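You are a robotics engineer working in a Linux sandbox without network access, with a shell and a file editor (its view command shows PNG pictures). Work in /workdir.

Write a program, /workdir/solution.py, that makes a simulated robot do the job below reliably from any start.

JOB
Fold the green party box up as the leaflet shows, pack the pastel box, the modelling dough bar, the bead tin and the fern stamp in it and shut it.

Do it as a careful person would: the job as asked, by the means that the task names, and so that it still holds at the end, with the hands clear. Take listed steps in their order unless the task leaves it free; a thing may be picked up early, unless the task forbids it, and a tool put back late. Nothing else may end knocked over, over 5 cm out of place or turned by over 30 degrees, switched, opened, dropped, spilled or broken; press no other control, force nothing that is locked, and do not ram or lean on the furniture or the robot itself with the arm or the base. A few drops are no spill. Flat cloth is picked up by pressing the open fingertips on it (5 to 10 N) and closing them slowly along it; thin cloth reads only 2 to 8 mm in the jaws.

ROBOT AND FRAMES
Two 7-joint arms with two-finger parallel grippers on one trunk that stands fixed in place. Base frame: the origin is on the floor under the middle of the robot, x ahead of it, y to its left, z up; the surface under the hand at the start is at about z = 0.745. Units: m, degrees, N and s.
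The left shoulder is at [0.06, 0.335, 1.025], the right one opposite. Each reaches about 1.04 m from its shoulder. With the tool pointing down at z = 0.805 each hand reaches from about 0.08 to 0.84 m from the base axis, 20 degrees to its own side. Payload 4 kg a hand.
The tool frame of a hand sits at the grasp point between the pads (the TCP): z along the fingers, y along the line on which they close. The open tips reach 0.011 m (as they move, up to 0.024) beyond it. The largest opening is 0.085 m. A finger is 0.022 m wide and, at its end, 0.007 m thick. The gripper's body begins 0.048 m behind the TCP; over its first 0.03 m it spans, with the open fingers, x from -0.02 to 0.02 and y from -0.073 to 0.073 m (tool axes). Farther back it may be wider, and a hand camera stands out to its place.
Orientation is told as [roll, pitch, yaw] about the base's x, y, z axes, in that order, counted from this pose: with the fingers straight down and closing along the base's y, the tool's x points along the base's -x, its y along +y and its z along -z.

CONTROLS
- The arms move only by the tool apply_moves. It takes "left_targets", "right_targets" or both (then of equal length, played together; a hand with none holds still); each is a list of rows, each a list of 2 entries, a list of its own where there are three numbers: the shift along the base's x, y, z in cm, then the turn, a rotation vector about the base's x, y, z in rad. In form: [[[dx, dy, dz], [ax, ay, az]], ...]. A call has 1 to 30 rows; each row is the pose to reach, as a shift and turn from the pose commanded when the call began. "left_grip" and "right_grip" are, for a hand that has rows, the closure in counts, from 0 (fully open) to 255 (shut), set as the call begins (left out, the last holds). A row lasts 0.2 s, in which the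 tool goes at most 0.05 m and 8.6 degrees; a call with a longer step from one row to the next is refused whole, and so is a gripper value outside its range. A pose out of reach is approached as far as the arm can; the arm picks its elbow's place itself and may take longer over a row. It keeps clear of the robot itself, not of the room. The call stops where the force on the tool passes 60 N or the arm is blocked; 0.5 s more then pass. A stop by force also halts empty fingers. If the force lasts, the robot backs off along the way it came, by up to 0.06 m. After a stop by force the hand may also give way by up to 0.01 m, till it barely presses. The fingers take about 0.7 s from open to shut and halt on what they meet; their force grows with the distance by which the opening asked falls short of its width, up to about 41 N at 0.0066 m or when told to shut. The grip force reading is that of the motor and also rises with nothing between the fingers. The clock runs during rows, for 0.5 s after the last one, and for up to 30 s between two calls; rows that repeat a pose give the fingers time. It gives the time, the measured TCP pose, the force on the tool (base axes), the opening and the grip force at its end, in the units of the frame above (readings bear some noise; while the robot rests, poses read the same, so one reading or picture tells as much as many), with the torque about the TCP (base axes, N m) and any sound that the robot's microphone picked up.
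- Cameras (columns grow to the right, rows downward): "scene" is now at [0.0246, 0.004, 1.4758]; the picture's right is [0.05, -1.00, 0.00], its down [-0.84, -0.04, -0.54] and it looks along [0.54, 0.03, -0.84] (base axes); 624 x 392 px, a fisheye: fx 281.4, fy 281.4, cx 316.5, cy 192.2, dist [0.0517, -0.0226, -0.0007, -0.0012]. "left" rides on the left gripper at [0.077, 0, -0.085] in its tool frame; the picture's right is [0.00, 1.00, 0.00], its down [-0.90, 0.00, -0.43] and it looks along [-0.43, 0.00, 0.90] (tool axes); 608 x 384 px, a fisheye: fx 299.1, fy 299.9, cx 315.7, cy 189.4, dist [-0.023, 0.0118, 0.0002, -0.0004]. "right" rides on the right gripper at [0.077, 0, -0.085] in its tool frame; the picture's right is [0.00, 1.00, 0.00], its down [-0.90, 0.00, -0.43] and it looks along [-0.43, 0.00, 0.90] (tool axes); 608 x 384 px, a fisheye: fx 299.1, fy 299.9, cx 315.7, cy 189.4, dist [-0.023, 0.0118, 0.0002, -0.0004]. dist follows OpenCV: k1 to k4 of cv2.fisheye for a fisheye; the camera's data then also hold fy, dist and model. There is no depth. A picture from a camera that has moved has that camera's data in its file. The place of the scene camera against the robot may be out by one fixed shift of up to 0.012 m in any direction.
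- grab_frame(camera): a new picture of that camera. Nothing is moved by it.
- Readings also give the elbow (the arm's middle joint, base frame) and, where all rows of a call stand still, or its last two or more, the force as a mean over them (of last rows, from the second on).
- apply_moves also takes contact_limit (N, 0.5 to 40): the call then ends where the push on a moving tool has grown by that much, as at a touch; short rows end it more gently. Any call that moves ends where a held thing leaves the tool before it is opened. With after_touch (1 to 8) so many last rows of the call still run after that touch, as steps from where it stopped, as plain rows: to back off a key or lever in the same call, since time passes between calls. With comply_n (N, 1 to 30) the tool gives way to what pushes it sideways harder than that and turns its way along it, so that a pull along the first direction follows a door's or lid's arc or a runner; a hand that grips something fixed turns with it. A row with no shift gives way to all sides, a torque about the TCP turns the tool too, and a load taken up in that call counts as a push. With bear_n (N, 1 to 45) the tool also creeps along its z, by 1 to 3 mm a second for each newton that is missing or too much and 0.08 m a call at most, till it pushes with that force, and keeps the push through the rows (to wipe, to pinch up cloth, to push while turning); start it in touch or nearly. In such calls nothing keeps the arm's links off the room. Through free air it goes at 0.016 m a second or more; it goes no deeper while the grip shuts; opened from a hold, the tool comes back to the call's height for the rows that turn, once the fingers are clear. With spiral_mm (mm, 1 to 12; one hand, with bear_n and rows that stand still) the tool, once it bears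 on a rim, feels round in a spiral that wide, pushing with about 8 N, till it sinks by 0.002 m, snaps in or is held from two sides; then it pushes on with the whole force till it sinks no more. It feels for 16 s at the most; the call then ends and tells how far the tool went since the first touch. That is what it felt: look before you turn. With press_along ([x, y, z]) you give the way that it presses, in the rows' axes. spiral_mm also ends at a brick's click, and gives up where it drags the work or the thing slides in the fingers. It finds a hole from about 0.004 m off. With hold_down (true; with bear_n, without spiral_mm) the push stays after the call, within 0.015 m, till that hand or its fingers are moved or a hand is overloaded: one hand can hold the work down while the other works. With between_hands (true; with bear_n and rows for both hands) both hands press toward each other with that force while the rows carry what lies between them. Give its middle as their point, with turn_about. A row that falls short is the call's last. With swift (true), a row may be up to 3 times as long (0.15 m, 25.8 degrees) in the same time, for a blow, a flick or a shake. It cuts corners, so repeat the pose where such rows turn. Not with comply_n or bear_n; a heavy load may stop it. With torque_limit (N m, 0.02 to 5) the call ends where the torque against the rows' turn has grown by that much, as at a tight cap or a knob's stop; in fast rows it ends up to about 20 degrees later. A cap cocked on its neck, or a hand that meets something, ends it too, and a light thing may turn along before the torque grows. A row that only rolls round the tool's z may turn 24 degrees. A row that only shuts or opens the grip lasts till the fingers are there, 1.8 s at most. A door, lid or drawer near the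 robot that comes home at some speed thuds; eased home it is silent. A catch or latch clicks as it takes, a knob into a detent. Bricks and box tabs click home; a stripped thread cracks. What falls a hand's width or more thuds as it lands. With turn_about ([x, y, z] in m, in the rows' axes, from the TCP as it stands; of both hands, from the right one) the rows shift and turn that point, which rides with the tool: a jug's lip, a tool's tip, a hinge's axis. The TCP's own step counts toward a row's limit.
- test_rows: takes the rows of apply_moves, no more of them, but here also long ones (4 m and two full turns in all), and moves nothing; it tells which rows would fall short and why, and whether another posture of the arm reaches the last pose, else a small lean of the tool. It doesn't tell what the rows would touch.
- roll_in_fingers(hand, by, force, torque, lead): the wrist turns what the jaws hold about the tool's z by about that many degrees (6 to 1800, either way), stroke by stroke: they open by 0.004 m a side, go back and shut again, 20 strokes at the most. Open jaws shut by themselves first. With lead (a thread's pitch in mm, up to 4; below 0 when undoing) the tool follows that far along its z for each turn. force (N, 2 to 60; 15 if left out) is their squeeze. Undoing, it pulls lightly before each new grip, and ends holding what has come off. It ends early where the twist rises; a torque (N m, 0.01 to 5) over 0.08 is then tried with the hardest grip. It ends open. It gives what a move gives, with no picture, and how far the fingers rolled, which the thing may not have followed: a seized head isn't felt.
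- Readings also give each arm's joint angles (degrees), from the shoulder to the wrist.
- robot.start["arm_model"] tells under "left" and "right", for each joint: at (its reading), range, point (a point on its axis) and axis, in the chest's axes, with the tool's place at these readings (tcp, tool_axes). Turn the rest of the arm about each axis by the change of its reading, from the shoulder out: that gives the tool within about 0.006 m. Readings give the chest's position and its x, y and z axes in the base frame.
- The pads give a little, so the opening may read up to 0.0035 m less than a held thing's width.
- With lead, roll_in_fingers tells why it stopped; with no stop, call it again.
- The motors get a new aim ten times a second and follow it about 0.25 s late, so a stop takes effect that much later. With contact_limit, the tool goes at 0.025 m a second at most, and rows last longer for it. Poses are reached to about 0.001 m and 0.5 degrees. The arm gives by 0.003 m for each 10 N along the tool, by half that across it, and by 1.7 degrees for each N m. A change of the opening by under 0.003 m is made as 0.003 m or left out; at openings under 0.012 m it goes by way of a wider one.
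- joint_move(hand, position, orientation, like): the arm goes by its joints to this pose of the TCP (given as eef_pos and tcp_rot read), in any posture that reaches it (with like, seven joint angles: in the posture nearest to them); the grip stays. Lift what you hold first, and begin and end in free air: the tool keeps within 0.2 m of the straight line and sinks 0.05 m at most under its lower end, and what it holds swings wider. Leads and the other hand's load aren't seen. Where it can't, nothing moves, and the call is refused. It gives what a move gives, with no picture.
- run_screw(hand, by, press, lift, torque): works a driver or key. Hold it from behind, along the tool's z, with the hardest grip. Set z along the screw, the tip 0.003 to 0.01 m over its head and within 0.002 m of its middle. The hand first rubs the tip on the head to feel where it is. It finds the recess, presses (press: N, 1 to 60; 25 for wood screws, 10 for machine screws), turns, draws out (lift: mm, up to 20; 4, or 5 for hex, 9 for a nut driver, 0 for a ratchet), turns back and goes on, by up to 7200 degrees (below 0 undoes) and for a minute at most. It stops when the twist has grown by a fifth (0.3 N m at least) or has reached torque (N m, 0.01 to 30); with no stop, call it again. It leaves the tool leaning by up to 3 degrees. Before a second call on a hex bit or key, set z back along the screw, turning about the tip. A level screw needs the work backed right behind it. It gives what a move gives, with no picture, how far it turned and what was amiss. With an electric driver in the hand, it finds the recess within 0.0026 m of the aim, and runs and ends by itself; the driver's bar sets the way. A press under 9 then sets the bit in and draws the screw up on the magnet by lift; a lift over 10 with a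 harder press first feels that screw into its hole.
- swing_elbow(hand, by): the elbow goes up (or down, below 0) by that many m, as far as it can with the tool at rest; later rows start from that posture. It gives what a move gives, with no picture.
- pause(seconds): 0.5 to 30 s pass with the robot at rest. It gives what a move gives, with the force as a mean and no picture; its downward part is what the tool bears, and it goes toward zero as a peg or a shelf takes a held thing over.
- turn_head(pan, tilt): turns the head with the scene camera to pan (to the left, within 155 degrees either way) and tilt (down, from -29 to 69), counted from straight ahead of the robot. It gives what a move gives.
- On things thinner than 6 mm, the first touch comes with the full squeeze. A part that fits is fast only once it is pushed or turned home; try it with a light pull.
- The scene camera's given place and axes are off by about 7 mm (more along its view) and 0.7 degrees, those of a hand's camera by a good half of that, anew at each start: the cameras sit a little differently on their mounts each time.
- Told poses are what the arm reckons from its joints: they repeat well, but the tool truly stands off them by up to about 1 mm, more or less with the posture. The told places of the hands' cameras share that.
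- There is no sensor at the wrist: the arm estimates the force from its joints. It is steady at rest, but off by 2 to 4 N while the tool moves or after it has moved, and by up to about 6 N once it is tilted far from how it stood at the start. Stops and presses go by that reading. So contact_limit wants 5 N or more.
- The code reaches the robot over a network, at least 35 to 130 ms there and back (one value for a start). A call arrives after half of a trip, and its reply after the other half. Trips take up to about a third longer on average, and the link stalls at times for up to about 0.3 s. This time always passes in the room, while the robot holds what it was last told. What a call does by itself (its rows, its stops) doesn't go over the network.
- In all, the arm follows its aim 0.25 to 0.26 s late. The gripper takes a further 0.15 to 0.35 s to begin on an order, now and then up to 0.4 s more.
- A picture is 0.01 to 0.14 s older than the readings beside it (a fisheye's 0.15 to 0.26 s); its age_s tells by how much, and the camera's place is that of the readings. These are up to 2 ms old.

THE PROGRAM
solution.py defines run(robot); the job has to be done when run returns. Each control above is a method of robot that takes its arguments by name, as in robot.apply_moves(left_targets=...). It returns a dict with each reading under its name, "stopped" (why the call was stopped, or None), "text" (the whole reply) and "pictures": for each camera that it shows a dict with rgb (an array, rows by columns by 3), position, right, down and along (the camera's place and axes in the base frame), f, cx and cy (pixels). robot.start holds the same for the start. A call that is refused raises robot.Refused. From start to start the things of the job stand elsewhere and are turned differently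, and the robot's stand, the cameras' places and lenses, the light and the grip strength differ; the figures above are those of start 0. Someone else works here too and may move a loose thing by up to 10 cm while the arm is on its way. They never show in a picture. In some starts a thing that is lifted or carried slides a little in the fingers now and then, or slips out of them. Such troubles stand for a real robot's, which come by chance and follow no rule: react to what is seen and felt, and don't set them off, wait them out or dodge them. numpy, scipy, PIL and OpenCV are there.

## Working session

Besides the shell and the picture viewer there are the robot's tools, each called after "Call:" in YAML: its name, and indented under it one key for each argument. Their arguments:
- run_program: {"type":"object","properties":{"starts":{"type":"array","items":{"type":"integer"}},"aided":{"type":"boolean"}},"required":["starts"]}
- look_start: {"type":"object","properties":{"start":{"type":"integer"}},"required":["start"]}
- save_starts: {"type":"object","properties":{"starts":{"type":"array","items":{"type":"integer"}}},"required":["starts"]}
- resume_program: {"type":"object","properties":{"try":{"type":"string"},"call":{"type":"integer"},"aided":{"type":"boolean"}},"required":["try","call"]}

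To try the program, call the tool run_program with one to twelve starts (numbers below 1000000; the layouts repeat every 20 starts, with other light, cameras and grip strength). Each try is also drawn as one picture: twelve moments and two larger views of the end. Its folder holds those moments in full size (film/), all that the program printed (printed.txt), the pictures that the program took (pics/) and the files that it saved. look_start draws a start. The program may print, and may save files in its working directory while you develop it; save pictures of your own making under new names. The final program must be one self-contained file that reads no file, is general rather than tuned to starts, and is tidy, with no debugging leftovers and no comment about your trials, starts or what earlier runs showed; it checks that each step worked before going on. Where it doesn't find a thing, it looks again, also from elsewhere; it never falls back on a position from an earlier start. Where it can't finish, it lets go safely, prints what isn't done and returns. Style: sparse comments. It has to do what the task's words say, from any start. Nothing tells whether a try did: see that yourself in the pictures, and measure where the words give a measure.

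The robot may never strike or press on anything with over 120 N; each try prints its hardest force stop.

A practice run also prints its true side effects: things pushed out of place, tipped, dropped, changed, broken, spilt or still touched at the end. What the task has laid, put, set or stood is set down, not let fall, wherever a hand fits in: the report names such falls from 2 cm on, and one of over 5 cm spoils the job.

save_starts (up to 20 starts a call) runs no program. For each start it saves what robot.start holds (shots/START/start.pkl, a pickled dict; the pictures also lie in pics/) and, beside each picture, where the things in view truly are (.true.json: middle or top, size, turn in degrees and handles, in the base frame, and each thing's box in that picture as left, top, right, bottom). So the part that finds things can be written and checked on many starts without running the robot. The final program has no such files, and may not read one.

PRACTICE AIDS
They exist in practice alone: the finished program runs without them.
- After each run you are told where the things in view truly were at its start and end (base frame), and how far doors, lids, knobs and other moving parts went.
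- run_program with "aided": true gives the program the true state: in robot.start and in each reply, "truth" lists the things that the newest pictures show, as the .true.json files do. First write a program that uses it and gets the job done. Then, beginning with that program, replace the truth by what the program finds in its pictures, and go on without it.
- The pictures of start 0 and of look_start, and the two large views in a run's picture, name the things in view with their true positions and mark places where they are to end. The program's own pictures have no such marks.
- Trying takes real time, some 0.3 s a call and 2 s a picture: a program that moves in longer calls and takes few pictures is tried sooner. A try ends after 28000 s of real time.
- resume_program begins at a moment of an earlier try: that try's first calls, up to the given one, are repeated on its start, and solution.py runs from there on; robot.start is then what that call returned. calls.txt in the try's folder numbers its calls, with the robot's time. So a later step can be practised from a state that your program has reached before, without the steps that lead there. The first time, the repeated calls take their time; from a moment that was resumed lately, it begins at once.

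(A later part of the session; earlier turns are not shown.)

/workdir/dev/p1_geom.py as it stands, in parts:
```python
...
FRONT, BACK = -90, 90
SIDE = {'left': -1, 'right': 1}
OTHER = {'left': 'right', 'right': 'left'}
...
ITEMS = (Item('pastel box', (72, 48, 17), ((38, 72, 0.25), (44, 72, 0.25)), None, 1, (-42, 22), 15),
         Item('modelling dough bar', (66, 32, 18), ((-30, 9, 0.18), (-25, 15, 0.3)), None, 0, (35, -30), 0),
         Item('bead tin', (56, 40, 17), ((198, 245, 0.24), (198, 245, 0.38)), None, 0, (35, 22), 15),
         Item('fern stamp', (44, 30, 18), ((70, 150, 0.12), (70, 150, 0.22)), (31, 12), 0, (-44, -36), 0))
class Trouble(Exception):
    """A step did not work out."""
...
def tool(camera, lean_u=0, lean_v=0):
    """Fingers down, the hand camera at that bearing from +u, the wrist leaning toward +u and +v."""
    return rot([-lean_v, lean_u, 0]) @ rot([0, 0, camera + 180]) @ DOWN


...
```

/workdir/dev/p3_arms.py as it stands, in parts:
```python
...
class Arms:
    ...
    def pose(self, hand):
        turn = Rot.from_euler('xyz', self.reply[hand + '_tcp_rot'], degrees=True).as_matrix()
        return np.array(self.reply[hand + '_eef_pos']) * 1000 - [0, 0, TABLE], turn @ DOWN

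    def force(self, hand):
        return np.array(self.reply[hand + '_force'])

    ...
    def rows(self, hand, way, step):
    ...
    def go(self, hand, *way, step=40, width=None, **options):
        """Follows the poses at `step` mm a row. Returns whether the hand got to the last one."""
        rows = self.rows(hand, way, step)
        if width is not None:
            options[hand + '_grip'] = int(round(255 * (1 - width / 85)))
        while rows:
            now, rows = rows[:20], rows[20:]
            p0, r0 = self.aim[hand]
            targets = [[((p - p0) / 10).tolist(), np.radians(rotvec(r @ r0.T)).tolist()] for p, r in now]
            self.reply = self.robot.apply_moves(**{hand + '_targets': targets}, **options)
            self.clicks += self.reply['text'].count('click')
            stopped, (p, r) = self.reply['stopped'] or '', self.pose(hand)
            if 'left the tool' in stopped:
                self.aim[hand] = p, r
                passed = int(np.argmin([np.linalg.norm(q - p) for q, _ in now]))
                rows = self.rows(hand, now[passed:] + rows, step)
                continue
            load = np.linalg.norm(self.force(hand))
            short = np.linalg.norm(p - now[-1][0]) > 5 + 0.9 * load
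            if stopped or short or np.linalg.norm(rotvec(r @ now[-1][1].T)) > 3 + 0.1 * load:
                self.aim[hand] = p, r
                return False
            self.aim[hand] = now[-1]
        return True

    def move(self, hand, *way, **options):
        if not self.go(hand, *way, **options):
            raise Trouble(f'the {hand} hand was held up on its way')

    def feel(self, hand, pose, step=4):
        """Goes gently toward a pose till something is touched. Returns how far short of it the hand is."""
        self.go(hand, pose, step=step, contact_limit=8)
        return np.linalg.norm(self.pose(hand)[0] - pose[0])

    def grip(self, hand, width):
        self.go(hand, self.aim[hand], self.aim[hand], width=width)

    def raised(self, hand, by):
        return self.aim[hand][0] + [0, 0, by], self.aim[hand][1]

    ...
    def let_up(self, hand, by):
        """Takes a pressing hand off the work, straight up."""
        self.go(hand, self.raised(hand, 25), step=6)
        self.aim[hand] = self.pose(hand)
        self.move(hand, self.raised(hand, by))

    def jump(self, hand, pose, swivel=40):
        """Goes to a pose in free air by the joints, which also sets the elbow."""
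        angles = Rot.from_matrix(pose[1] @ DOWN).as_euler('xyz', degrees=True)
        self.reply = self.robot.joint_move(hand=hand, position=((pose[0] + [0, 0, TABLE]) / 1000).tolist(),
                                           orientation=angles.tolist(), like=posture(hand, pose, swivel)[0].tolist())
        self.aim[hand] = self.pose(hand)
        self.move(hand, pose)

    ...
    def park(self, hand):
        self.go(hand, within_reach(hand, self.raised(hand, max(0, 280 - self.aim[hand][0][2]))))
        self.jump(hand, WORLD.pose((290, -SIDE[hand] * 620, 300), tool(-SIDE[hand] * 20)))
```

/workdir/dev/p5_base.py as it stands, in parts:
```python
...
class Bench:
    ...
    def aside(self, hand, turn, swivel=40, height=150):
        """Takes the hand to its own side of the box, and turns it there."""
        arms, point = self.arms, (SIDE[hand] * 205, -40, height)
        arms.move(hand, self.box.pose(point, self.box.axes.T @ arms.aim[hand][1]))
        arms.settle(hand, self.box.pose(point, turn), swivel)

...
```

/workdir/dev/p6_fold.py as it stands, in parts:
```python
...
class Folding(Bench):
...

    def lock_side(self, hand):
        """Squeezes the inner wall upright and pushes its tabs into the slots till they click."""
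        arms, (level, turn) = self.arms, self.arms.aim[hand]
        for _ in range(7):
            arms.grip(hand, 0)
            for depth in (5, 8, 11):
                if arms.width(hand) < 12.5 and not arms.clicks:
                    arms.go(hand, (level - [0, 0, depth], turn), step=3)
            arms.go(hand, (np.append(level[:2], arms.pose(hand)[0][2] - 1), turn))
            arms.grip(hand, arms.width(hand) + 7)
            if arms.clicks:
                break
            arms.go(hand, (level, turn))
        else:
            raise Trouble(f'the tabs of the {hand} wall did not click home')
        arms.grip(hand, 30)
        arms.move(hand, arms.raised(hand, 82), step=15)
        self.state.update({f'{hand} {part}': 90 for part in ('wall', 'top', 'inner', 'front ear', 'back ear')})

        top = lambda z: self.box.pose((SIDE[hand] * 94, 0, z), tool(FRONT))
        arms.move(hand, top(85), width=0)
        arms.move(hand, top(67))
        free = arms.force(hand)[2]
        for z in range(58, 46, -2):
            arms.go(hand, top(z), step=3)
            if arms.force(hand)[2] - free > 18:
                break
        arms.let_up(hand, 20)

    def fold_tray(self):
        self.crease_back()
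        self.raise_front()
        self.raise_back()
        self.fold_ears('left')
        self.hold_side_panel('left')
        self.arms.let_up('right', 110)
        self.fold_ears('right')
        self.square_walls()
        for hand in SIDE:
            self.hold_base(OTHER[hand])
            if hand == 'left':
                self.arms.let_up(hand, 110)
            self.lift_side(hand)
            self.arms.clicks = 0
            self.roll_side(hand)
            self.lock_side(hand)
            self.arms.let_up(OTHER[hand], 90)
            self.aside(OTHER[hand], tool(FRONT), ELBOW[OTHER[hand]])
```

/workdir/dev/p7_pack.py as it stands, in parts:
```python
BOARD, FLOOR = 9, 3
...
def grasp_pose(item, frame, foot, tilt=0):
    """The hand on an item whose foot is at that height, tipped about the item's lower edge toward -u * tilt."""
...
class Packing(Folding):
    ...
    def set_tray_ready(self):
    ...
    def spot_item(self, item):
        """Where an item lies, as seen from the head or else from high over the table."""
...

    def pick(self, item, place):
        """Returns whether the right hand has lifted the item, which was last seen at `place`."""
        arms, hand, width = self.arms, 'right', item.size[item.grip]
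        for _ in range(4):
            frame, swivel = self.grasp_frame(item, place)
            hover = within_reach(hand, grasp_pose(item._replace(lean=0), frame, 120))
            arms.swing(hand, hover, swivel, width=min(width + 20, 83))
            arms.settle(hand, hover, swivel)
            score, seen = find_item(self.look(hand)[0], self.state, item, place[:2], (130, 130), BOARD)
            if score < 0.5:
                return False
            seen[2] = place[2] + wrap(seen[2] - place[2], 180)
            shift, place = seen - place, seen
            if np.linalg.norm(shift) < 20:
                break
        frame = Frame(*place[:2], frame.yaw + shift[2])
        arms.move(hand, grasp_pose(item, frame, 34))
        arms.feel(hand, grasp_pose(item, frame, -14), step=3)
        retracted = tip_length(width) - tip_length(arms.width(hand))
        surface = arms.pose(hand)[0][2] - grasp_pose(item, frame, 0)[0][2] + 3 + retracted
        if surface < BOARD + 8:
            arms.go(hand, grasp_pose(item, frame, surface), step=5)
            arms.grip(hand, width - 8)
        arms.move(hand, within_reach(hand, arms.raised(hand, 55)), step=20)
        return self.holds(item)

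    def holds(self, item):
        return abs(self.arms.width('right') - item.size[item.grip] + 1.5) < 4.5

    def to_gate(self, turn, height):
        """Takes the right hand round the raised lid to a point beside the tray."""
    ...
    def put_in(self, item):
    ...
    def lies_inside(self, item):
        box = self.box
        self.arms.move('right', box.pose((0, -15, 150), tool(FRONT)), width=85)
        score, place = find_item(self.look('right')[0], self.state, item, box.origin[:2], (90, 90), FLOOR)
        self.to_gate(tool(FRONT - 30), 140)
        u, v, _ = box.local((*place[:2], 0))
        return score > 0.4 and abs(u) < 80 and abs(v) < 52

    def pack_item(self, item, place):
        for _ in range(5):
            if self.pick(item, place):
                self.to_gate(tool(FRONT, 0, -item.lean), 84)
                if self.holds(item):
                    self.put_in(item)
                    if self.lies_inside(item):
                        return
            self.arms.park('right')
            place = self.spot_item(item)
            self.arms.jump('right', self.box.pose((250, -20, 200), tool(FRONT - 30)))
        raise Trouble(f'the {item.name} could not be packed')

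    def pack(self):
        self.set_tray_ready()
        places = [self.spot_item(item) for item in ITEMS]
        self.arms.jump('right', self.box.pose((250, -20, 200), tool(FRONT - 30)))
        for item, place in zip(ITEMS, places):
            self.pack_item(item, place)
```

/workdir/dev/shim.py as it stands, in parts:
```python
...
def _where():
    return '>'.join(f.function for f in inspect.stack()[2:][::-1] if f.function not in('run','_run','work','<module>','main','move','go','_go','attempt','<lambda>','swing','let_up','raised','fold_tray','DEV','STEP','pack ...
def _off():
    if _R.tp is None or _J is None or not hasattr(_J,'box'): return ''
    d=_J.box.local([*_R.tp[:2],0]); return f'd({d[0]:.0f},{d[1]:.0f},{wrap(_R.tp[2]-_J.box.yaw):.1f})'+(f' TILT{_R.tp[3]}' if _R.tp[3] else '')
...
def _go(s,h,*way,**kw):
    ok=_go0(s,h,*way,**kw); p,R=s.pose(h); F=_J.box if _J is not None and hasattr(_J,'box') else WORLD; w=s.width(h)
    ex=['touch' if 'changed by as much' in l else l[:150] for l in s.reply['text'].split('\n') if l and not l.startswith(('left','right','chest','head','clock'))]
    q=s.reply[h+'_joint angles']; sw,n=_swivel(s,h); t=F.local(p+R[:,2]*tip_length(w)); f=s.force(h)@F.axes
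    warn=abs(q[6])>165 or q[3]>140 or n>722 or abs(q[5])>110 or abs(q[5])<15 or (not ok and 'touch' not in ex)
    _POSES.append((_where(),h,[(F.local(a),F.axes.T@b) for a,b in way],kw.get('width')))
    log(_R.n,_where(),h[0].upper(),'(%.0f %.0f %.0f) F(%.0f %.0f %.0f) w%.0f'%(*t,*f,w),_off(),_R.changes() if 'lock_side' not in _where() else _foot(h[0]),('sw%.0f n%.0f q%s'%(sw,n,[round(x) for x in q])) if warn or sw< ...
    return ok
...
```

```bash
cd /workdir && grep -h lock_side runs/062_start*/log.txt | grep -E "click|grip" | cut -c1-140; ./V 062_start7 318 400 | head -64
```

```text
240 lock_side>grip L (-94 -0 11) F(-0 1 1) w9 d(1,0,0.1) o90.0 t81.2 i99.3 foot(91.7 2.5)   heard: click, click
242 lock_side>grip L (-94 0 10) F(2 0 1) w16 d(1,0,0.1) o89.6 t81.3 i98.0 foot(90.5 2.5)  
243 lock_side>grip L (-94 0 11) F(2 0 1) w30 d(1,0,0.1) o89.6 t81.3 i98.0 foot(90.5 2.5)  
298 lock_side>grip R (94 -0 12) F(1 -2 1) w9 d(0,0,-0.3) o90.0 t72.3 i107.9 foot(91.6 3.6)  
303 lock_side>grip R (93 -0 11) F(-1 -1 0) w16 d(-1,0,-0.3) o89.7 t76.5 i102.6 foot(90.4 3.1)  
305 lock_side>grip R (94 -0 11) F(1 -1 -0) w9 d(-1,1,-0.3) o90.0 t77.9 i102.5 foot(91.7 2.9)  
310 lock_side>grip R (93 0 11) F(-1 -1 -0) w16 d(-1,1,0.0) o89.6 t78.5 i100.7 foot(90.4 2.9)  
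312 lock_side>grip R (94 1 11) F(1 -1 -0) w9 d(-1,1,0.0) o90.0 t79.0 i101.4 foot(91.6 2.8)  
317 lock_side>grip R (93 0 11) F(-1 -1 0) w16 d(-1,1,0.0) o89.6 t79.4 i99.8 foot(90.4 2.8)  
319 lock_side>grip R (94 -0 12) F(-0 -2 1) w9 d(-1,1,0.0) o90.0 t80.0 i100.4 foot(91.6 2.7)   heard: click, click
321 lock_side>grip R (94 1 12) F(-1 -1 1) w16 d(-1,1,0.0) o89.6 t80.0 i99.2 foot(90.4 2.7)  
322 lock_side>grip R (93 0 12) F(-1 -0 1) w30 d(-1,1,0.0) o89.6 t80.0 i99.2 foot(90.4 2.7)  
260 lock_side>grip L (-94 -1 11) F(-2 -0 -0) w9 d(1,1,-0.1) o90.0 t70.4 i109.7 foot(91.6 3.8)  
265 lock_side>grip L (-93 -1 10) F(1 -0 0) w16 d(1,1,-0.1) o89.7 t75.2 i103.9 foot(90.4 3.3)  
267 lock_side>grip L (-94 -1 11) F(2 0 -0) w9 d(1,1,-0.1) o89.9 t76.6 i103.7 foot(91.6 3.1)  
272 lock_side>grip L (-93 -1 10) F(-0 1 -0) w16 d(1,1,-0.1) o89.6 t78.2 i100.9 foot(90.3 2.9)  
274 lock_side>grip L (-94 -1 11) F(-0 1 -1) w9 d(1,1,-0.1) o89.9 t78.7 i101.7 foot(91.7 2.8)  
278 lock_side L (-94 -0 11) F(-0 -1 2) w9 d(1,1,-0.1) o89.9 t79.9 i100.6 foot(91.7 2.7)   heard: click, click
279 lock_side>grip L (-93 -0 10) F(-0 -1 1) w16 d(1,1,-0.1) o89.6 t79.9 i99.3 foot(90.4 2.7)  
280 lock_side>grip L (-93 -0 11) F(-0 -1 1) w30 d(1,1,-0.1) o89.6 t79.9 i99.3 foot(90.4 2.7)  
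334 lock_side>grip R (93 -0 11) F(-2 -3 0) w9 d(-2,0,-0.4) o89.9 t70.9 i109.2 foot(91.6 3.8)  
339 lock_side>grip R (93 -0 12) F(-1 -2 -0) w16 d(-2,0,-0.4) o89.7 t76.0 i103.1 foot(90.4 3.2)  
341 lock_side>grip R (93 -0 12) F(-3 -2 0) w9 d(-2,0,-0.4) o89.7 t77.6 i102.8 foot(91.7 3.0)  
346 lock_side>grip R (94 -0 12) F(-1 -3 1) w16 d(-2,0,-0.4) o89.6 t77.8 i101.3 foot(90.3 3.0)  
348 lock_side>grip R (93 0 12) F(-4 -2 1) w9 d(-2,0,-0.4) o89.7 t78.7 i101.7 foot(91.7 2.8)  
353 lock_side>grip R (94 -0 12) F(-2 -2 0) w16 d(-2,0,-0.4) o89.6 t78.9 i100.3 foot(90.4 2.8)  
355 lock_side>grip R (93 0 12) F(-4 -3 0) w10 d(-2,1,-0.4) o89.7 t79.6 i100.8 foot(91.6 2.7)  
360 lock_side>grip R (94 -0 12) F(-2 -2 0) w16 d(-2,1,-0.4) o89.6 t79.9 i99.3 foot(90.4 2.7)  
362 lock_side>grip R (93 1 12) F(-5 -2 0) w9 d(-2,1,-0.4) o89.7 t80.3 i100.1 foot(91.6 2.6)   heard: click, click
364 lock_side>grip R (94 0 12) F(-2 -2 1) w16 d(-2,1,-0.4) o89.6 t80.3 i98.9 foot(90.4 2.7)  
365 lock_side>grip R (94 0 13) F(-3 -1 1) w30 d(-2,1,-0.4) o89.6 t80.3 i98.9 foot(90.4 2.7)  
240 lock_side>grip L (-94 0 13) F(3 -2 6) w10 d(2,3,0.7) o89.9 t71.1 i109.0 foot(91.6 3.7)  
242 lock_side L (-93 1 11) F(2 -3 17) w10 d(2,3,0.7) o90.0 t80.7 i99.7 foot(91.6 2.6)   heard: click, click
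244 lock_side>grip L (-94 0 11) F(1 1 0) w16 d(2,3,0.7) o89.6 t80.8 i98.5 foot(90.5 2.6)  
245 lock_side>grip L (-94 -0 12) F(1 1 1) w30 d(2,3,0.7) o89.6 t80.8 i98.4 foot(90.4 2.6)  
300 lock_side>grip R (95 1 10) F(2 -2 7) w10 d(-0,0,-0.4) o90.0 t70.2 i109.9 foot(91.6 3.8)  
305 lock_side>grip R (95 1 10) F(2 -2 2) w16 d(-0,0,-0.4) o89.6 t78.2 i100.9 foot(90.3 2.9)  
307 lock_side>grip R (95 -0 8) F(3 -2 1) w9 d(-0,0,-0.4) o89.9 t78.8 i101.6 foot(91.7 2.8)  
312 lock_side>grip R (94 -0 9) F(2 -2 1) w16 d(-1,0,-0.4) o89.6 t79.1 i100.1 foot(90.4 2.8)  
314 lock_side>grip R (95 -0 8) F(2 -2 1) w9 d(-0,0,-0.4) o89.9 t79.6 i100.8 foot(91.6 2.7)  
319 lock_side>grip R (95 -0 9) F(2 -2 1) w16 d(-0,0,-0.4) o89.6 t79.9 i99.3 foot(90.4 2.7)  
321 lock_side>grip R (95 -0 8) F(3 -2 3) w9 d(-0,0,-0.4) o89.8 t80.6 i99.8 foot(91.6 2.6)   heard: click, click
323 lock_side>grip R (95 -0 9) F(2 -2 1) w16 d(-0,0,-0.4) o89.6 t80.7 i98.5 foot(90.4 2.6)  
324 lock_side>grip R (95 -0 9) F(2 -2 1) w30 d(-0,0,-0.4) o89.6 t80.7 i98.5 foot(90.4 2.6)  
318 lock_side R (95 -0 8) F(4 -3 6) w9 d(-0,0,-0.4) o90.0 t79.7 i100.7 foot(91.6 2.7)
319 lock_side>grip R (95 -0 9) F(2 -2 1) w16 o89.6 t79.9 i99.3 foot(90.4 2.7)
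320 lock_side R (95 -0 9) F(2 -2 1) w16 o89.6 t79.9 i99.3 foot(90.4 2.7)
321 lock_side>grip R (95 -0 8) F(3 -2 3) w9 o89.8 t80.6 i99.8 foot(91.6 2.6) heard: click, click
322 lock_side R (95 -0 8) F(4 -3 5) w9 o89.9 t80.6 i99.8 foot(91.6 2.6)
323 lock_side>grip R (95 -0 9) F(2 -2 1) w16 o89.6 t80.7 i98.5 foot(90.4 2.6)
324 . R (95 -0 9) F(2 -2 1) w30 o89.6 t80.7 i98.5 foot(90.4 2.6)
325 lock_side R (95 -1 88) F(0 -2 -1) w30 o89.6 t80.7 i98.5 foot(90.4 2.6)
326 . R (94 -1 83) F(1 -2 -0) w0 o89.6 t80.7 i98.5 foot(90.4 2.6)
327 . R (94 -0 65) F(-0 -1 -0) w0 o89.6 t80.7 i98.5 foot(90.4 2.6)
328 . R (94 -0 61) F(2 -2 9) w0 o90.2 t80.8 i98.4 foot(90.4 2.5)
329 . R (93 -0 61) F(2 -2 12) w0 o90.4 t81.0 i98.3 foot(90.5 2.5)
330 . R (93 -0 61) F(3 -3 15) w0 o90.4 t81.9 i97.4 foot(90.4 2.4)
331 . R (93 -0 61) F(4 -3 18) w0 o90.4 t85.3 i94.0 foot(90.4 1.9)
332 . R (93 -0 60) F(5 -4 21) w0 o90.4 t87.9 i91.4 foot(90.4 1.6)
333 . R (94 -1 73) F(3 -0 0) w0 o89.5 t87.9 i91.4 foot(90.4 1.7)
334 . R (94 -1 93) F(0 -1 1) w0 o89.5 t87.9 i91.4 foot(90.4 1.7)
335 L (-37 2 29) F(1 -0 -2) w0 F=89 ri=91 rt=88 sw64 n367 q[-38, 64, -78, 121, 81, 57, 101] !!FAIL
.336 L (-37 2 120) F(0 0 -2) w0 d(-0,0,-0.3)
346 LOCATE 0.99 [472.1 202.6 -90.1] d(2,-1,0.1) sd [0.6 0.5 0.3] front=83 lid=1 |
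 plan [472.1 202.6 -90.1] -> [426. 172. -90.] edge 322.0 margins [160. 41. 70.9]
351 LOCATE left 0.92 [471.6 202.9 -90.4] d(2,-1,-0.0) sd [0.6 0.2 0.2] front=81 lid=-1 |
352 set_tray_ready>pinch_front L (-49 -62 71) F(1 -0 0) w24 d(2,-1,-0.0)
353 . L (-35 -62 37) F(-1 -0 -0) w24 
354 set_tray_ready>pinch_front>grip L (-35 -62 36) F(-0 0 0) w3 d(2,-1,0.4)
355 set_tray_ready>carry_along L (-3 -108 36) F(-1 2 -2) w3 d(33,-46,0.4)
356 set_tray_ready>release_front L (-35 -62 36) F(-1 2 -2) w3 d(1,-1,0.0)
357 set_tray_ready>release_front>grip L (-36 -62 37) F(-1 2 -2) w24 d(1,-0,0.0)
358 set_tray_ready>release_front L (-73 -62 131) F(2 -0 -2) w24 
363 LOCATE 0.99 [426.5 171.3 -89.5] d(0,-1,-0.5) sd [0.5 0.5 0.3] front=83 lid=1 |
 plan [426.5 171.3 -89.5] -> None edge 322.0 margins [156. 40.7 70.1]
365 ITEM pastel scene 0.60 [ 561.5 -207. 104. ] true box[377.3 124.4 17. ] tilt0 err(2 7 10)
.367 ITEM dough scene 0.79 [ 563.5 -295. 86. ] true box[467.3 127.7 18. ] tilt0 err(0 5 -1)
.369 ITEM bead scene 0.86 [ 463.5 -203.5 86. ] true box[374.5 31.4 17. ] tilt0 err(1 2 0)
.371 ITEM fern scene 0.94 [ 465.5 -296.5 100. ] true box[467.5 31.7 18. ] tilt0 err(1 3 3)
374 pack_item>pick R (380 132 128) F(1 -2 1) w68 d(0,-1,-0.5)
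377 ITEM pastel right 0.89 [ 552.5 -207. 94. ] true box[377.3 124.4 17. ] tilt0 err(2 -2 0)
378 pack_item>pick R (380 123 44) F(1 -0 1) w68 
379 . R (378 124 28) F(-1 -4 2) w69 touch
380 . R (378 123 83) F(3 -2 -0) w68 
385 ITEM pastel scene 0.68 [ 528.5 -198.5 98. ] true box[371. 94.5 17. ] tilt0 err(-0 5 5)
388 pack_item>pick R (371 100 127) F(1 -1 1) w68 
391 ITEM pastel right 0.81 [ 523. -200.5 92. ] true box[371. 94.5 17. ] tilt0 err(1 -1 -1)
392 pack_item>pick R (371 93 45) F(2 -3 2) w68 
393 . R (372 94 21) F(0 -4 4) w69 touch
394 . R (371 94 76) F(2 -2 2) w68 
399 ITEM pastel scene 0.71 [ 528.5 -198.5 98. ] true box[371. 94.5 17. ] tilt0 err(-0 5 5)
```

```bash
cd /workdir && grep -E "^(25[0-9]|26[0-6]) " runs/062_start3/log.txt | cut -c1-170;  grep -E "^(29[7-9]|30[0-6]) " runs/062_start7/log.txt | cut -c1-170
```

```text
250 roll_side L (-85 -0 41) F(1 -1 4) w30 d(0,1,-0.1) li=34 lt=92  
251 roll_side L (-82 -0 30) F(1 -1 3) w34 d(0,1,-0.1) li=43 lt=95  
252 roll_side L (-81 0 22) F(1 2 4) w38 d(0,1,-0.1) li=46  
253 roll_side L (-80 -0 12) F(1 1 1) w41 d(0,1,-0.1) li=49 lt=98  
254 roll_side L (-85 -0 11) F(3 -2 -0) w30 d(0,1,-0.1) li=60  
255 roll_side L (-86 -0 11) F(5 0 -1) w26 d(0,1,-0.1) li=65  
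256   STOP stopped in row 1 (left hand): the held thing left the tool; the commanded pose is now the measured one w 0.018 0.0 [0.4242, 0.1744, 0.7738]
257   STOP stopped in row 1 (left hand): the held thing left the tool; the commanded pose is now the measured one w 0.018 0.0 [0.4243, 0.1745, 0.7738]
258 roll_side L (-91 -1 12) F(1 2 -1) w18 d(0,1,-0.1) li=108 lt=70  
259 roll_side L (-93 -1 11) F(0 0 -1) w13 d(0,1,-0.1)   
260 lock_side>grip L (-94 -1 11) F(-2 -0 -0) w9 d(1,1,-0.1) o90.0 t70.4 i109.7 foot(91.6 3.8)  
261 lock_side L (-94 -1 11) F(-2 -2 12) w9 d(1,1,-0.1) o90.0 t70.6 i109.6 foot(91.7 3.8)  
262 lock_side L (-93 -1 11) F(-3 -5 18) w9 d(1,1,-0.1) o90.0 t70.9 i109.3 foot(91.7 3.8)  
263 lock_side L (-93 -1 11) F(-3 -6 24) w9 d(1,1,-0.1) o90.0 t71.4 i108.7 foot(91.6 3.7)  
264 lock_side L (-93 -1 11) F(-1 -0 3) w9 d(1,1,-0.1) o90.0 t71.7 i108.4 foot(91.6 3.7)  
265 lock_side>grip L (-93 -1 10) F(1 -0 0) w16 d(1,1,-0.1) o89.7 t75.2 i103.9 foot(90.4 3.3)  
266 lock_side L (-93 -1 11) F(1 0 1) w16 d(1,1,-0.1) o89.7 t75.6 i103.5 foot(90.4 3.2)  
297 roll_side R (88 0 10) F(-1 -2 -0) w26 d(1,0,-1.1) ri=69 rt=93  
298 roll_side R (91 0 10) F(-1 -2 3) w21 d(1,0,-0.7) ri=85 rt=82  
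299 roll_side R (94 -0 11) F(1 -2 5) w16 d(2,0,-0.7) ri=100 rt=73  
300 lock_side>grip R (95 1 10) F(2 -2 7) w10 d(-0,0,-0.4) o90.0 t70.2 i109.9 foot(91.6 3.8)  
301 lock_side R (95 1 10) F(4 -4 13) w10 d(-0,0,-0.4) o90.0 t70.4 i109.7 foot(91.6 3.8)  
302 lock_side R (95 1 10) F(5 -5 18) w10 d(-0,0,-0.4) o90.0 t71.2 i108.9 foot(91.6 3.7)  
303 lock_side R (95 1 10) F(7 -6 22) w10 d(-0,0,-0.4) o90.0 t76.9 i103.4 foot(91.6 3.0)  
304 lock_side R (95 1 10) F(3 -3 8) w10 d(-0,0,-0.4) o90.0 t77.7 i102.6 foot(91.6 2.9)  
305 lock_side>grip R (95 1 10) F(2 -2 2) w16 d(-0,0,-0.4) o89.6 t78.2 i100.9 foot(90.3 2.9)  
306 lock_side R (94 -1 9) F(2 -1 1) w16 d(-0,0,-0.4) o89.6 t78.3 i100.9 foot(90.4 2.9)  
```

```bash
cd /workdir && python3 - <<'P'
def sub(f,a,b,n=1):
    s=open(f).read(); assert s.count(a)>=1,(f,a); open(f,'w').write(s.replace(a,b) if n==0 else s.replace(a,b,n))
f='dev/p6_fold.py'
s=open(f).read()
a=s.index('    def lock_side'); b=s.index('    def fold_tray')
s=s[:a]+'''    def squeeze_side(self, hand):
        """Squeezes the inner wall upright, stroke by stroke as it drags on the base, and works its tabs down."""
        arms, (level, turn), upright = self.arms, self.arms.aim[hand], 0
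        for _ in range(6):
            arms.grip(hand, 0)
            if arms.width(hand) < 12.5 and not arms.clicks:
                upright += 1
                arms.go(hand, (level - [0, 0, 11], turn), step=3)
                arms.go(hand, (np.append(level[:2], arms.pose(hand)[0][2] - 1), turn))
            arms.grip(hand, arms.width(hand) + 7)
            if arms.clicks or upright == 2:
                break
            arms.go(hand, (level, turn))
        arms.grip(hand, 30)

    def lock_side(self, hand):
        """Presses the rolled wall home till its tabs click into the slots."""
        arms, box = self.arms, self.box
        at = lambda z: box.pose((SIDE[hand] * 94, 0, z), tool(FRONT))
        for _ in range(3):
            self.squeeze_side(hand)
            arms.move(hand, arms.raised(hand, 75), step=15)
            arms.move(hand, at(85), width=0)
            arms.move(hand, at(67))
            free = arms.force(hand)[2]
            for z in range(56, 46, -2):
                arms.go(hand, at(z), step=3)
                if arms.force(hand)[2] - free > 19:
                    break
            arms.let_up(hand, 20)
            if arms.clicks:
                self.state.update({f'{hand} {part}': 90 for part in ('wall', 'top', 'inner', 'front ear', 'back ear')})
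                return
            arms.move(hand, at(85), width=40)
            if arms.feel(hand, at(11)) > 10:
                break
        raise Trouble(f'the tabs of the {hand} wall did not click home')

'''+s[b:]
open(f,'w').write(s)
sub('dev/p3_arms.py',"        rows = self.rows(hand, way, step)\n        if width","        rows, resumes = self.rows(hand, way, step), 0\n        if width")
sub('dev/p3_arms.py',"""            if 'left the tool' in stopped:
                self.aim[hand] = p, r
""","""            if 'left the tool' in stopped and resumes < 6:
                self.aim[hand], resumes = (p, r), resumes + 1
""")
f='dev/p7_pack.py'
sub(f,'''    def pick(self, item, place):
        """Returns whether the right hand has lifted the item, which was last seen at `place`."""
        arms, hand, width = self.arms, 'right', item.size[item.grip]
''','''    def pick(self, item, place, crowded):
        """Returns whether the right hand has lifted the item, which was last seen at `place`.

        If it may be crowded by its neighbours, the fingertips first shove them aside.
        """
        arms, hand, width = self.arms, 'right', item.size[item.grip]
''')
sub(f,'''        arms.move(hand, grasp_pose(item, frame, 34))
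''','''        arms.move(hand, grasp_pose(item, frame, 34), width=width + 7 if crowded else None)
        if crowded and arms.feel(hand, grasp_pose(item, frame, BOARD + 6), step=3) < 6:
            point, turn = arms.pose(hand)[0] + [0, 0, 1], arms.aim[hand][1]
            arms.go(hand, *((point + frame.axes[:, 0] * by, turn) for by in (0, 15, -15, 3, 0)), step=5)
''')
s=open(f).read()
a=s.index('    def pack_item')
s=s[:a]+'''    def pack_item(self, item, place):
        """Returns whether the item lies in the tray after a few goes."""
        for attempt in range(3):
            if attempt or place is None:
                self.arms.park('right')
                place = self.spot_item(item)
                self.arms.jump('right', self.box.pose((250, -20, 200), tool(FRONT - 30)))
            if self.pick(item, place, crowded=attempt > 0):
                self.to_gate(tool(FRONT, 0, -item.lean), 84)
                if self.holds(item):
                    self.put_in(item)
                    if self.lies_inside(item):
                        return True
        return False

    def pack(self):
        self.set_tray_ready()
        places = [self.spot_item(item) for item in ITEMS]
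        self.arms.jump('right', self.box.pose((250, -20, 200), tool(FRONT - 30)))
        waiting = [item for item, place in zip(ITEMS, places) if not self.pack_item(item, place)]
        waiting = [item.name for item in waiting if not self.pack_item(item, None)]
        if waiting:
            raise Trouble('could not pack the ' + ' and the '.join(waiting))
'''
open(f,'w').write(s)
sub('dev/shim.py',"(*t,*f,w),_off()","(*t,*f,w)+(' h%.0f'%s.force(OTHER[h])[2] if s.force(OTHER[h])[2]>8 and 'lock' in _where() else ''),_off()")
P
./B
```

```text
1368 solution.py
```

Call:
run_program:
  starts: [7,4,5]
  aided: true

```text
start 7: the program ran to its end; ended at 943 s after 522 calls; force stops 0; side effects: none; picture: runs/063_start7/film.png
truly, at the start (base frame, m): green party box middle [0.538, 0.245, 0.746], turned -124.0 degrees; pastel box middle [0.554, -0.205, 0.762], turned -86.0 degrees; green party box inside top [0.542, 0.243, 0.748], turned -124.0 degrees; modelling dough bar middle [0.558, -0.295, 0.763], turned -93.0 degrees; bead tin middle [0.461, -0.203, 0.762], turned -94.0 degrees; fern stamp middle [0.462, -0.296, 0.763], turned -83.0 degrees; party favours board middle [0.499, -0.248, 0.749], turned -89.0 degrees; green party box right wall top middle [0.449, 0.111, 0.746], turned to 0.0 degrees (shut 90.0, open 0.0); green party box right outer wall middle [0.467, 0.138, 0.746], turned to 0.0 degrees (shut 90.0, open 0.0); green party box right inner wall middle [0.431, 0.084, 0.746], turned to 0.0 degrees (shut 90.0, open 0.0); green party box right front ear middle [0.396, 0.193, 0.746], turned to -0.0 degrees (shut 90.0, open 0.0); green party box right back ear middle [0.545, 0.093, 0.746], turned to 0.0 degrees (shut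 90.0, open 0.0); green party box front wall middle [0.463, 0.295, 0.746], turned to 0.0 degrees (shut 90.0, open 0.0); green party box back wall middle [0.614, 0.194, 0.746], turned to -0.0 degrees (shut 90.0, open 0.0); green party box right lid wing middle [0.629, 0.054, 0.746], turned to 0.0 degrees (shut 90.0, open 0.0); green party box lid middle [0.689, 0.145, 0.746], turned to 0.0 degrees (shut 90.0, open 0.0)
truly, at the end (base frame, m): green party box middle [0.423, 0.165, 0.746], turned -90.0 degrees; pastel box middle [0.442, 0.205, 0.756], turned 0.0 degrees; green party box inside top [0.427, 0.165, 0.748], turned -90.0 degrees; modelling dough bar middle [0.393, 0.131, 0.757], turned -90.0 degrees; bead tin middle [0.446, 0.131, 0.756], turned -90.0 degrees; fern stamp middle [0.385, 0.208, 0.757], turned -90.0 degrees
truly, parts that move: green party box right wall top turns from 90 (shut) to 0 (open) degrees: 0 at the start, -0.3 to 99 on the way, 88.6 at the end; green party box right outer wall turns from 90 (shut) to 0 (open) degrees: 0 at the start, 0 to 90.4 on the way, 89.5 at the end; green party box right inner wall turns from 90 (shut) to 0 (open) degrees: 0 at the start, 0 to 106.7 on the way, 90.7 at the end; green party box right front ear turns from 90 (shut) to 0 (open) degrees: -0 at the start, -39.7 to 161 on the way, 89.5 at the end; green party box right back ear turns from 90 (shut) to 0 (open) degrees: 0 at the start, -29.1 to 158.3 on the way, 89.5 at the end; green party box front wall turns from 90 (shut) to 0 (open) degrees: 0 at the start, 0 to 149.6 on the way, 89.5 at the end; green party box back wall turns from 90 (shut) to 0 (open) degrees: -0 at the start, -0 to 148.4 on the way, 90.8 at the end; green party box right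 lid wing turns from 90 (shut) to 0 (open) degrees: 0 at the start, 0 to 172 on the way, 98.1 at the end

start 4: the program ran to its end; ended at 966 s after 528 calls; force stops 0; side effects: none; picture: runs/063_start4/film.png
truly, at the start (base frame, m): green party box middle [0.412, 0.331, 0.746], turned -67.0 degrees; pastel box middle [0.579, -0.038, 0.762], turned -141.0 degrees; green party box inside top [0.415, 0.333, 0.748], turned -67.0 degrees; modelling dough bar middle [0.508, -0.093, 0.763], turned -148.0 degrees; bead tin middle [0.527, 0.039, 0.762], turned -149.0 degrees; fern stamp middle [0.452, -0.015, 0.763], turned -138.0 degrees; party favours board middle [0.513, -0.018, 0.749], turned -144.0 degrees; green party box back wall middle [0.496, 0.366, 0.746], turned to -0.0 degrees (shut 90.0, open 0.0); green party box lid middle [0.578, 0.4, 0.746], turned to 0.0 degrees (shut 90.0, open 0.0); green party box left back ear middle [0.448, 0.478, 0.746], turned to 0.0 degrees (shut 90.0, open 0.0); green party box left lid wing middle [0.538, 0.501, 0.746], turned to 0.0 degrees (shut 90.0, open 0.0); green party box left outer wall middle [0.363, 0.449, 0.746], turned to 0.0 degrees (shut 90.0, open 0.0); green party box right back ear middle [0.541, 0.252, 0.746], turned to 0.0 degrees (shut 90.0, open 0.0); green party box right lid wing middle [0.621, 0.3, 0.746], turned to 0.0 degrees (shut 90.0, open 0.0); green party box left wall top middle [0.35, 0.48, 0.746], turned to 0.0 degrees (shut 90.0, open 0.0); green party box right inner wall middle [0.486, 0.153, 0.746], turned to 0.0 degrees (shut 90.0, open 0.0)
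truly, at the end (base frame, m): green party box middle [0.393, 0.243, 0.746], turned -100.0 degrees; pastel box middle [0.422, 0.279, 0.756], turned 170.0 degrees; green party box inside top [0.396, 0.242, 0.748], turned -100.0 degrees; modelling dough bar middle [0.357, 0.213, 0.757], turned -99.0 degrees; bead tin middle [0.41, 0.206, 0.756], turned -100.0 degrees; fern stamp middle [0.365, 0.289, 0.757], turned 81.0 degrees; green party box left wall top middle [0.408, 0.336, 0.805], turned to 93.9 degrees (shut 90.0, open 0.0); green party box left outer wall middle [0.409, 0.34, 0.776], turned to 89.6 degrees (shut 90.0, open 0.0); green party box left inner wall middle [0.408, 0.333, 0.776], turned to 85.4 degrees (shut 90.0, open 0.0); green party box left lid wing middle [0.406, 0.324, 0.782], turned to 103.1 degrees (shut 90.0, open 0.0)
truly, parts that move: green party box back wall turns from 90 (shut) to 0 (open) degrees: -0 at the start, -0 to 149 on the way, 91.3 at the end; green party box lid turns from 90 (shut) to 0 (open) degrees: 0 at the start, -4.8 to 90.9 on the way, 90.9 at the end; green party box left back ear turns from 90 (shut) to 0 (open) degrees: 0 at the start, -14.5 to 161.4 on the way, 89.5 at the end; green party box left lid wing turns from 90 (shut) to 0 (open) degrees: 0 at the start, 0 to 172 on the way, 103.1 at the end; green party box left outer wall turns from 90 (shut) to 0 (open) degrees: 0 at the start, -0.1 to 90.7 on the way, 89.6 at the end; green party box right back ear turns from 90 (shut) to 0 (open) degrees: 0 at the start, -31.7 to 161.2 on the way, 89.5 at the end; green party box right lid wing turns from 90 (shut) to 0 (open) degrees: 0 at the start, 0 to 172 on the way, 97.9 at the end; green party box left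 wall top turns from 90 (shut) to 0 (open) degrees: 0 at the start, -0.4 to 96.5 on the way, 93.9 at the end

start 5: the program ran to its end; ended at 388 s after 195 calls; force stops 0; side effects: party box left inner is still touched; picture: runs/063_start5/film.png
truly, at the start (base frame, m): green party box middle [0.573, 0.339, 0.746], turned -87.0 degrees; pastel box middle [0.65, -0.081, 0.762], turned -51.0 degrees; green party box inside top [0.577, 0.339, 0.748], turned -87.0 degrees; modelling dough bar middle [0.705, -0.153, 0.763], turned -58.0 degrees; bead tin middle [0.573, -0.133, 0.762], turned -59.0 degrees; fern stamp middle [0.627, -0.209, 0.763], turned -48.0 degrees; green party box right front ear middle [0.49, 0.212, 0.746], turned to -0.0 degrees (shut 90.0, open 0.0); green party box front wall middle [0.482, 0.334, 0.746], turned to 0.0 degrees (shut 90.0, open 0.0); green party box right wall top middle [0.581, 0.179, 0.746], turned to 0.0 degrees (shut 90.0, open 0.0); green party box right outer wall middle [0.58, 0.211, 0.746], turned to 0.0 degrees (shut 90.0, open 0.0); green party box right inner wall middle [0.583, 0.146, 0.746], turned to 0.0 degrees (shut 90.0, open 0.0); green party box right back ear middle [0.669, 0.222, 0.746], turned to 0.0 degrees (shut 90.0, open 0.0); green party box left front ear middle [0.477, 0.457, 0.746], turned to -0.0 degrees (shut 90.0, open 0.0); green party box back wall middle [0.664, 0.344, 0.746], turned to -0.0 degrees (shut 90.0, open 0.0)
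truly, at the end (base frame, m): green party box middle [0.508, 0.223, 0.747], turned -67.0 degrees; pastel box middle [0.65, -0.081, 0.762], turned -51.0 degrees; green party box inside top [0.512, 0.225, 0.748], turned -67.0 degrees; modelling dough bar middle [0.705, -0.153, 0.763], turned -58.0 degrees; bead tin middle [0.573, -0.133, 0.762], turned -59.0 degrees; fern stamp middle [0.627, -0.209, 0.763], turned -48.0 degrees; green party box left inner wall middle [0.434, 0.402, 0.746], turned to 0.3 degrees (shut 90.0, open 0.0); green party box left wall top middle [0.446, 0.372, 0.747], turned to -0.4 degrees (shut 90.0, open 0.0); green party box left outer wall middle [0.459, 0.341, 0.747], turned to -0.0 degrees (shut 90.0, open 0.0); green party box right back ear middle [0.623, 0.139, 0.773], turned to -12.6 degrees (shut 90.0, open 0.0); green party box left front ear middle [0.436, 0.299, 0.778], turned to 83.9 degrees (shut 90.0, open 0.0); green party box right inner wall middle [0.583, 0.045, 0.747], turned to 0.1 degrees (shut 90.0, open 0.0); green party box left back ear middle [0.508, 0.33, 0.78], turned to 82.3 degrees (shut 90.0, open 0.0); green party box right wall top middle [0.57, 0.075, 0.747], turned to -0.1 degrees (shut 90.0, open 0.0); green party box right lid wing middle [0.63, 0.156, 0.864], turned to 0.3 degrees (shut 90.0, open 0.0); green party box right outer wall middle [0.558, 0.105, 0.747], turned to 0.0 degrees (shut 90.0, open 0.0)
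truly, parts that move: green party box right front ear turns from 90 (shut) to 0 (open) degrees: -0 at the start, -43.2 to -0 on the way, -21.9 at the end; green party box front wall turns from 90 (shut) to 0 (open) degrees: 0 at the start, 0 to 150.4 on the way, 84.2 at the end; green party box right wall top turns from 90 (shut) to 0 (open) degrees: 0 at the start, -0.2 to 0 on the way, -0.1 at the end; green party box right outer wall turns from 90 (shut) to 0 (open) degrees: 0 at the start, 0 to 0.6 on the way, 0 at the end; green party box right inner wall turns from 90 (shut) to 0 (open) degrees: 0 at the start, 0 to 0.1 on the way, 0.1 at the end; green party box right back ear turns from 90 (shut) to 0 (open) degrees: 0 at the start, -27.8 to 0.3 on the way, -12.6 at the end; green party box left front ear turns from 90 (shut) to 0 (open) degrees: -0 at the start, -43.2 to 162.8 on the way, 83.9 at the end; green party box back wall turns from 90 (shut) to 0 (open) degrees: -0 at the start, -0 to 147.8 on the way, 77.6 at the end
FAILED 'the {hand} hand was held up on its way')
<run_path>.Trouble: the right hand was held up on its way
```

```bash
cd /workdir && ./V 063_start5 | grep -E "plan|LOCATE|FAIL|sw|SETTLE" | cut -c1-170;  ./V 063_start5 186;  ./V 063_start4 | grep -E "plan|FAIL|sw|STOP|TILT|click"; ./V 063_start7 | grep -E "ITEM|FAIL|sw|STOP|click"
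```

```text
4 find_blank>park R (435 -619 282) F(-0 -1 1) w85 d(573,339,-87.0) sw-13 n571 q[-20, 24, 28, 79, -11, 80, -132]
28 LOCATE 1.00 [572.1 338.3 -87. ] d(-1,1,0.0) sd [0.4 0.5 0.2] |
 plan [572.1 338.3 -87. ] -> [506. 220. -70.] edge 374.0 margins [40.8 21.3 16.5]
33 LOCATE left 0.98 [571.2 339.1 -87.1] d(0,2,-0.0) sd [0.2 0.2 0.1] |
47 LOCATE 1.00 [528.6 236.8 -69.9] d(-1,1,-0.1) sd [0.4 0.5 0.1] |
 plan [528.6 236.8 -69.9] -> [506. 220. -70.] edge 374.0 margins [40.8 21.3 16.5]
52 LOCATE left 0.98 [527.7 237.7 -69.9] d(0,1,0.2) sd [0.2 0.2 0.1] |
64 LOCATE 1.00 [515.9 223.4 -68.7] d(-0,1,-0.3) sd [0.4 0.5 0.1] |
 plan [515.9 223.4 -68.7] -> None edge 374.0 margins [37.6 32.7 8.6]
87 LOCATE 0.99 [516.7 221.1 -68.4] d(-3,1,-0.5) sd [0.4 0.5 0.2] |
96 LOCATE right 1.00 [515.3 222.5 -68.2] d(-1,2,-0.7) sd [0.2 0.3 0.1] |
118 LOCATE right 0.97 [510. 220.9 -68.3] d(-2,2,-0.5) sd [0.2 0.3 0.1] back=22 |
131 LOCATE right 0.94 [511.4 220.5 -68.4] d(-2,1,-0.5) sd [0.4 0.3 0.1] front=20 back=21 |
142 SETTLE ['raise_back', 'hold_side_panel'] R tip u 207..228 v -36..-31 z 119..144 dq [ 22 -3 32 -29 -38 23 -211]
153 LOCATE right 0.91 [510.7 219.9 -67.9] d(-3,1,-0.3) sd [0.3 0.2 0.1] back=22 lfe=-19 rfe=-22 |
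165 SETTLE ['fold_ears'] L tip u -210..-202 v -44..-23 z 124..145 dq [-21 35 -40 2 24 16 144]
168 LOCATE left 0.94 [506.1 221.8 -66.9] d(0,1,-0.1) sd [0.2 0.2 0.1] lid=1 lbe=-17 lfe=-20 rbe=-14 rfe=-22 |
180 SETTLE ['hold_side_panel'] L tip u -212..-209 v -34..-23 z 136..142 dq [ 2 -14 20 -6 -22 -11 -204]
191 SETTLE ['fold_ears'] R tip u 203..208 v -40..-33 z 134..145 dq [-11 11 -29 1 22 6 215]
194 LOCATE right 0.93 [507.2 220.3 -66.9] d(-2,2,-0.4) sd [0.2 0.2 0.1] back=77 lid=1 lbe=84 lfe=85 rbe=-15 rfe=-21 |
195 fold_ears>fold_ear R (180 108 14) F(1 -1 -2) w0 d(-2,2,-0.4) sw88 n736 q[20, 90, -72, 2, 36, 90, 167] !!FAIL
186 hold_side_panel>press L (-194 -8 2) F(-4 -3 38) w86 d(-0,2,-0.1)
187 R (196 -11 6) F(1 -0 -0) w85 
.188 R (196 -12 117) F(1 -1 -1) w85 
191 SETTLE ['fold_ears'] R tip u 203..208 v -40..-33 z 134..145 dq [-11 11 -29 1 22 6 215]
194 LOCATE right 0.93 [507.2 220.3 -66.9] d(-2,2,-0.4) sd [0.2 0.2 0.1] back=77 lid=1 lbe=84 lfe=85 rbe=-15 rfe=-21 |
195 fold_ears>fold_ear R (180 108 14) F(1 -1 -2) w0 d(-2,2,-0.4) sw88 n736 q[20, 90, -72, 2, 36, 90, 167] !!FAIL
width=0, step=30)
 ~~~~~~~~~~~~~~^^^^^^^^^^^^^^^^^^^^^^^^^^^^^^^^^^^^^^^^^^^^^^^^^^^^^^
 File "solution.py", line 457, in move
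 raise Trouble(f'the {hand} hand was held up on its way')
<run_path>.Trouble: the right hand was held up on its way

1 find_blank>park L (490 391 284) F(-0 -0 0) w85 d(412,331,-67.4) sw-19 n542 q[24, 21, 46, 87, -15, 78, -156]
 plan [411.3 332.2 -67.6] -> [ 434. 284. -105.] edge 278.0 margins [ 4. 13.7 7.4]
 plan [428.1 297.4 -97. ] -> None edge 278.0 margins [ 4. 14.2 0.6]
85 crease_back R (31 9 167) F(1 -3 8) w44 d(1,34,-0.2) TILT63 B=63 F=7 sw39 n726 q[55, 66, -37, 20, 39, 96, 17]
87 . R (31 -119 133) F(-1 2 0) w42 d(1,3,-0.3) TILT18 B=18 F=0 lo=2
88 . L (-29 85 11) F(-0 -0 -1) w85 d(0,-0,-0.8) TILT20 B=20
89 . L (-30 85 71) F(-1 1 0) w85 TILT20
224 . L (-233 -0 55) F(-1 1 1) w25 lo=28 sw87 n534 q[-74, 82, -91, 86, 58, 89, 176]
240 lock_side>squeeze_side L (-95 1 9) F(-2 -2 20) w9 h25 o90.0 t80.9 i99.5 foot(91.6 2.5) heard: click, click
259 hold_base>press L (-38 1 7) F(3 -1 15) w0 TILT2
260 . L (-38 1 6) F(3 -2 20) w0 TILT1
298 lock_side>squeeze_side R (94 -1 13) F(3 -1 20) w9 h28 o90.1 t80.4 i100.0 foot(91.6 2.6) heard: click, click
 plan [422.5 300. -96.9] -> [ 386. 244. -100.] edge 282.0 margins [16.8 24.6 21.7]
 plan [387.8 245.1 -99.6] -> None edge 282.0 margins [20. 26.9 20.2]
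353 pack_item>pick>settle>_jump>jump R (215 256 127) F(-2 2 0) w69 sw41 n658 q[14, 59, -46, 53, 39, 81, 170]
476 R (151 -90 186) F(-0 3 -0) w64 sw-7 n433 q[76, 18, 23, 111, -29, 36, 47]
518 STOP stopped in row 5 (left hand): the held thing left the tool; the commanded pose is now the measured one w 0.0 0.062 [0.3, 0.2, 0.94]
241 lock_side>squeeze_side L (-94 -0 9) F(1 -4 21) w10 h26 o90.0 t81.7 i98.7 foot(91.6 2.4) heard: click, click
298 lock_side>squeeze_side R (94 -0 10) F(4 -7 18) w10 h25 o90.0 t80.3 i100.1 foot(91.6 2.6) heard: click, click
342 ITEM pastel scene 0.61 [ 562. -206. 104.] true box[375.7 126.1 17. ] tilt0 err(1 8 10)
.344 ITEM dough scene 0.82 [ 563.5 -296.5 90. ] true box[465.8 129.5 18. ] tilt0 err(2 5 3)
.346 ITEM bead scene 0.86 [ 465. -203.5 86. ] true box[373.1 33.1 17. ] tilt0 err(1 4 0)
.348 ITEM fern scene 0.86 [ 467. -298.5 100. ] true box[466.2 33.5 18. ] tilt0 err(3 5 3)
354 ITEM pastel right 0.91 [ 552. -207. 94.] true box[375.7 126.1 17. ] tilt0 err(2 -2 0)
364 ITEM pastel right 0.76 [423.6 200.3 8. ] true box[-28.5 -1.2 87. ] tilt0 err(-2 -0 8)
372 ITEM pastel right 0.92 [444.1 209.5 0. ] true box[-39.3 18.9 11. ] tilt0 err(-1 0 0)
377 ITEM dough right 0.96 [ 557.5 -295. 88. ] true box[466. 127.1 18. ] tilt0 err(-0 -0 1)
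380 STOP stopped in row 2 (right hand): the held thing left the tool; the commanded pose is now the measured one w 0.0 0.0 [0.5, -0.2, 0.7]
388 ITEM dough right 0.75 [394.8 143.7 88. ] true box[ 23.8 -29. 88. ] tilt0 err(1 -1 -1)
396 ITEM dough right 0.89 [395.7 135.1 90. ] true box[ 33.8 -29.1 12. ] tilt0 err(-0 -0 0)
401 ITEM bead right 0.93 [ 459. -202.5 88. ] true box[372.5 32.2 17. ] tilt0 err(-1 -2 2)
404 STOP stopped in row 2 (right hand): the held thing left the tool; the commanded pose is now the measured one w 0.0 0.0 [0.4, -0.2, 0.7]
412 ITEM bead right 0.83 [426.3 145.1 92. ] true box[24. 2.8 87. ] tilt0 err(-0 -2 3)
420 ITEM bead right 0.94 [448.5 136.5 90. ] true box[33.3 24.7 11. ] tilt0 err(-1 -2 -1)
425 ITEM fern right 0.68 [ 461. -298. 90.] true box[465.4 32. 18. ] tilt0 err(2 -1 -7)
435 ITEM fern right 0.76 [387.1 195.9 90. ] true box[-28.7 -37.1 88. ] tilt0 err(2 -1 0)
443 ITEM fern right 0.64 [386.4 208.8 90. ] true box[-42.7 -36.9 12. ] tilt0 err(3 -2 -1)
470 R (152 -90 187) F(0 -2 -1) w64 sw-4 n415 q[50, 15, 14, 114, -32, 42, 75]
512 STOP stopped in row 4 (left hand): the held thing left the tool; the commanded pose is now the measured one w 0.0 0.0 [0.3, 0.1, 0.9]
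```

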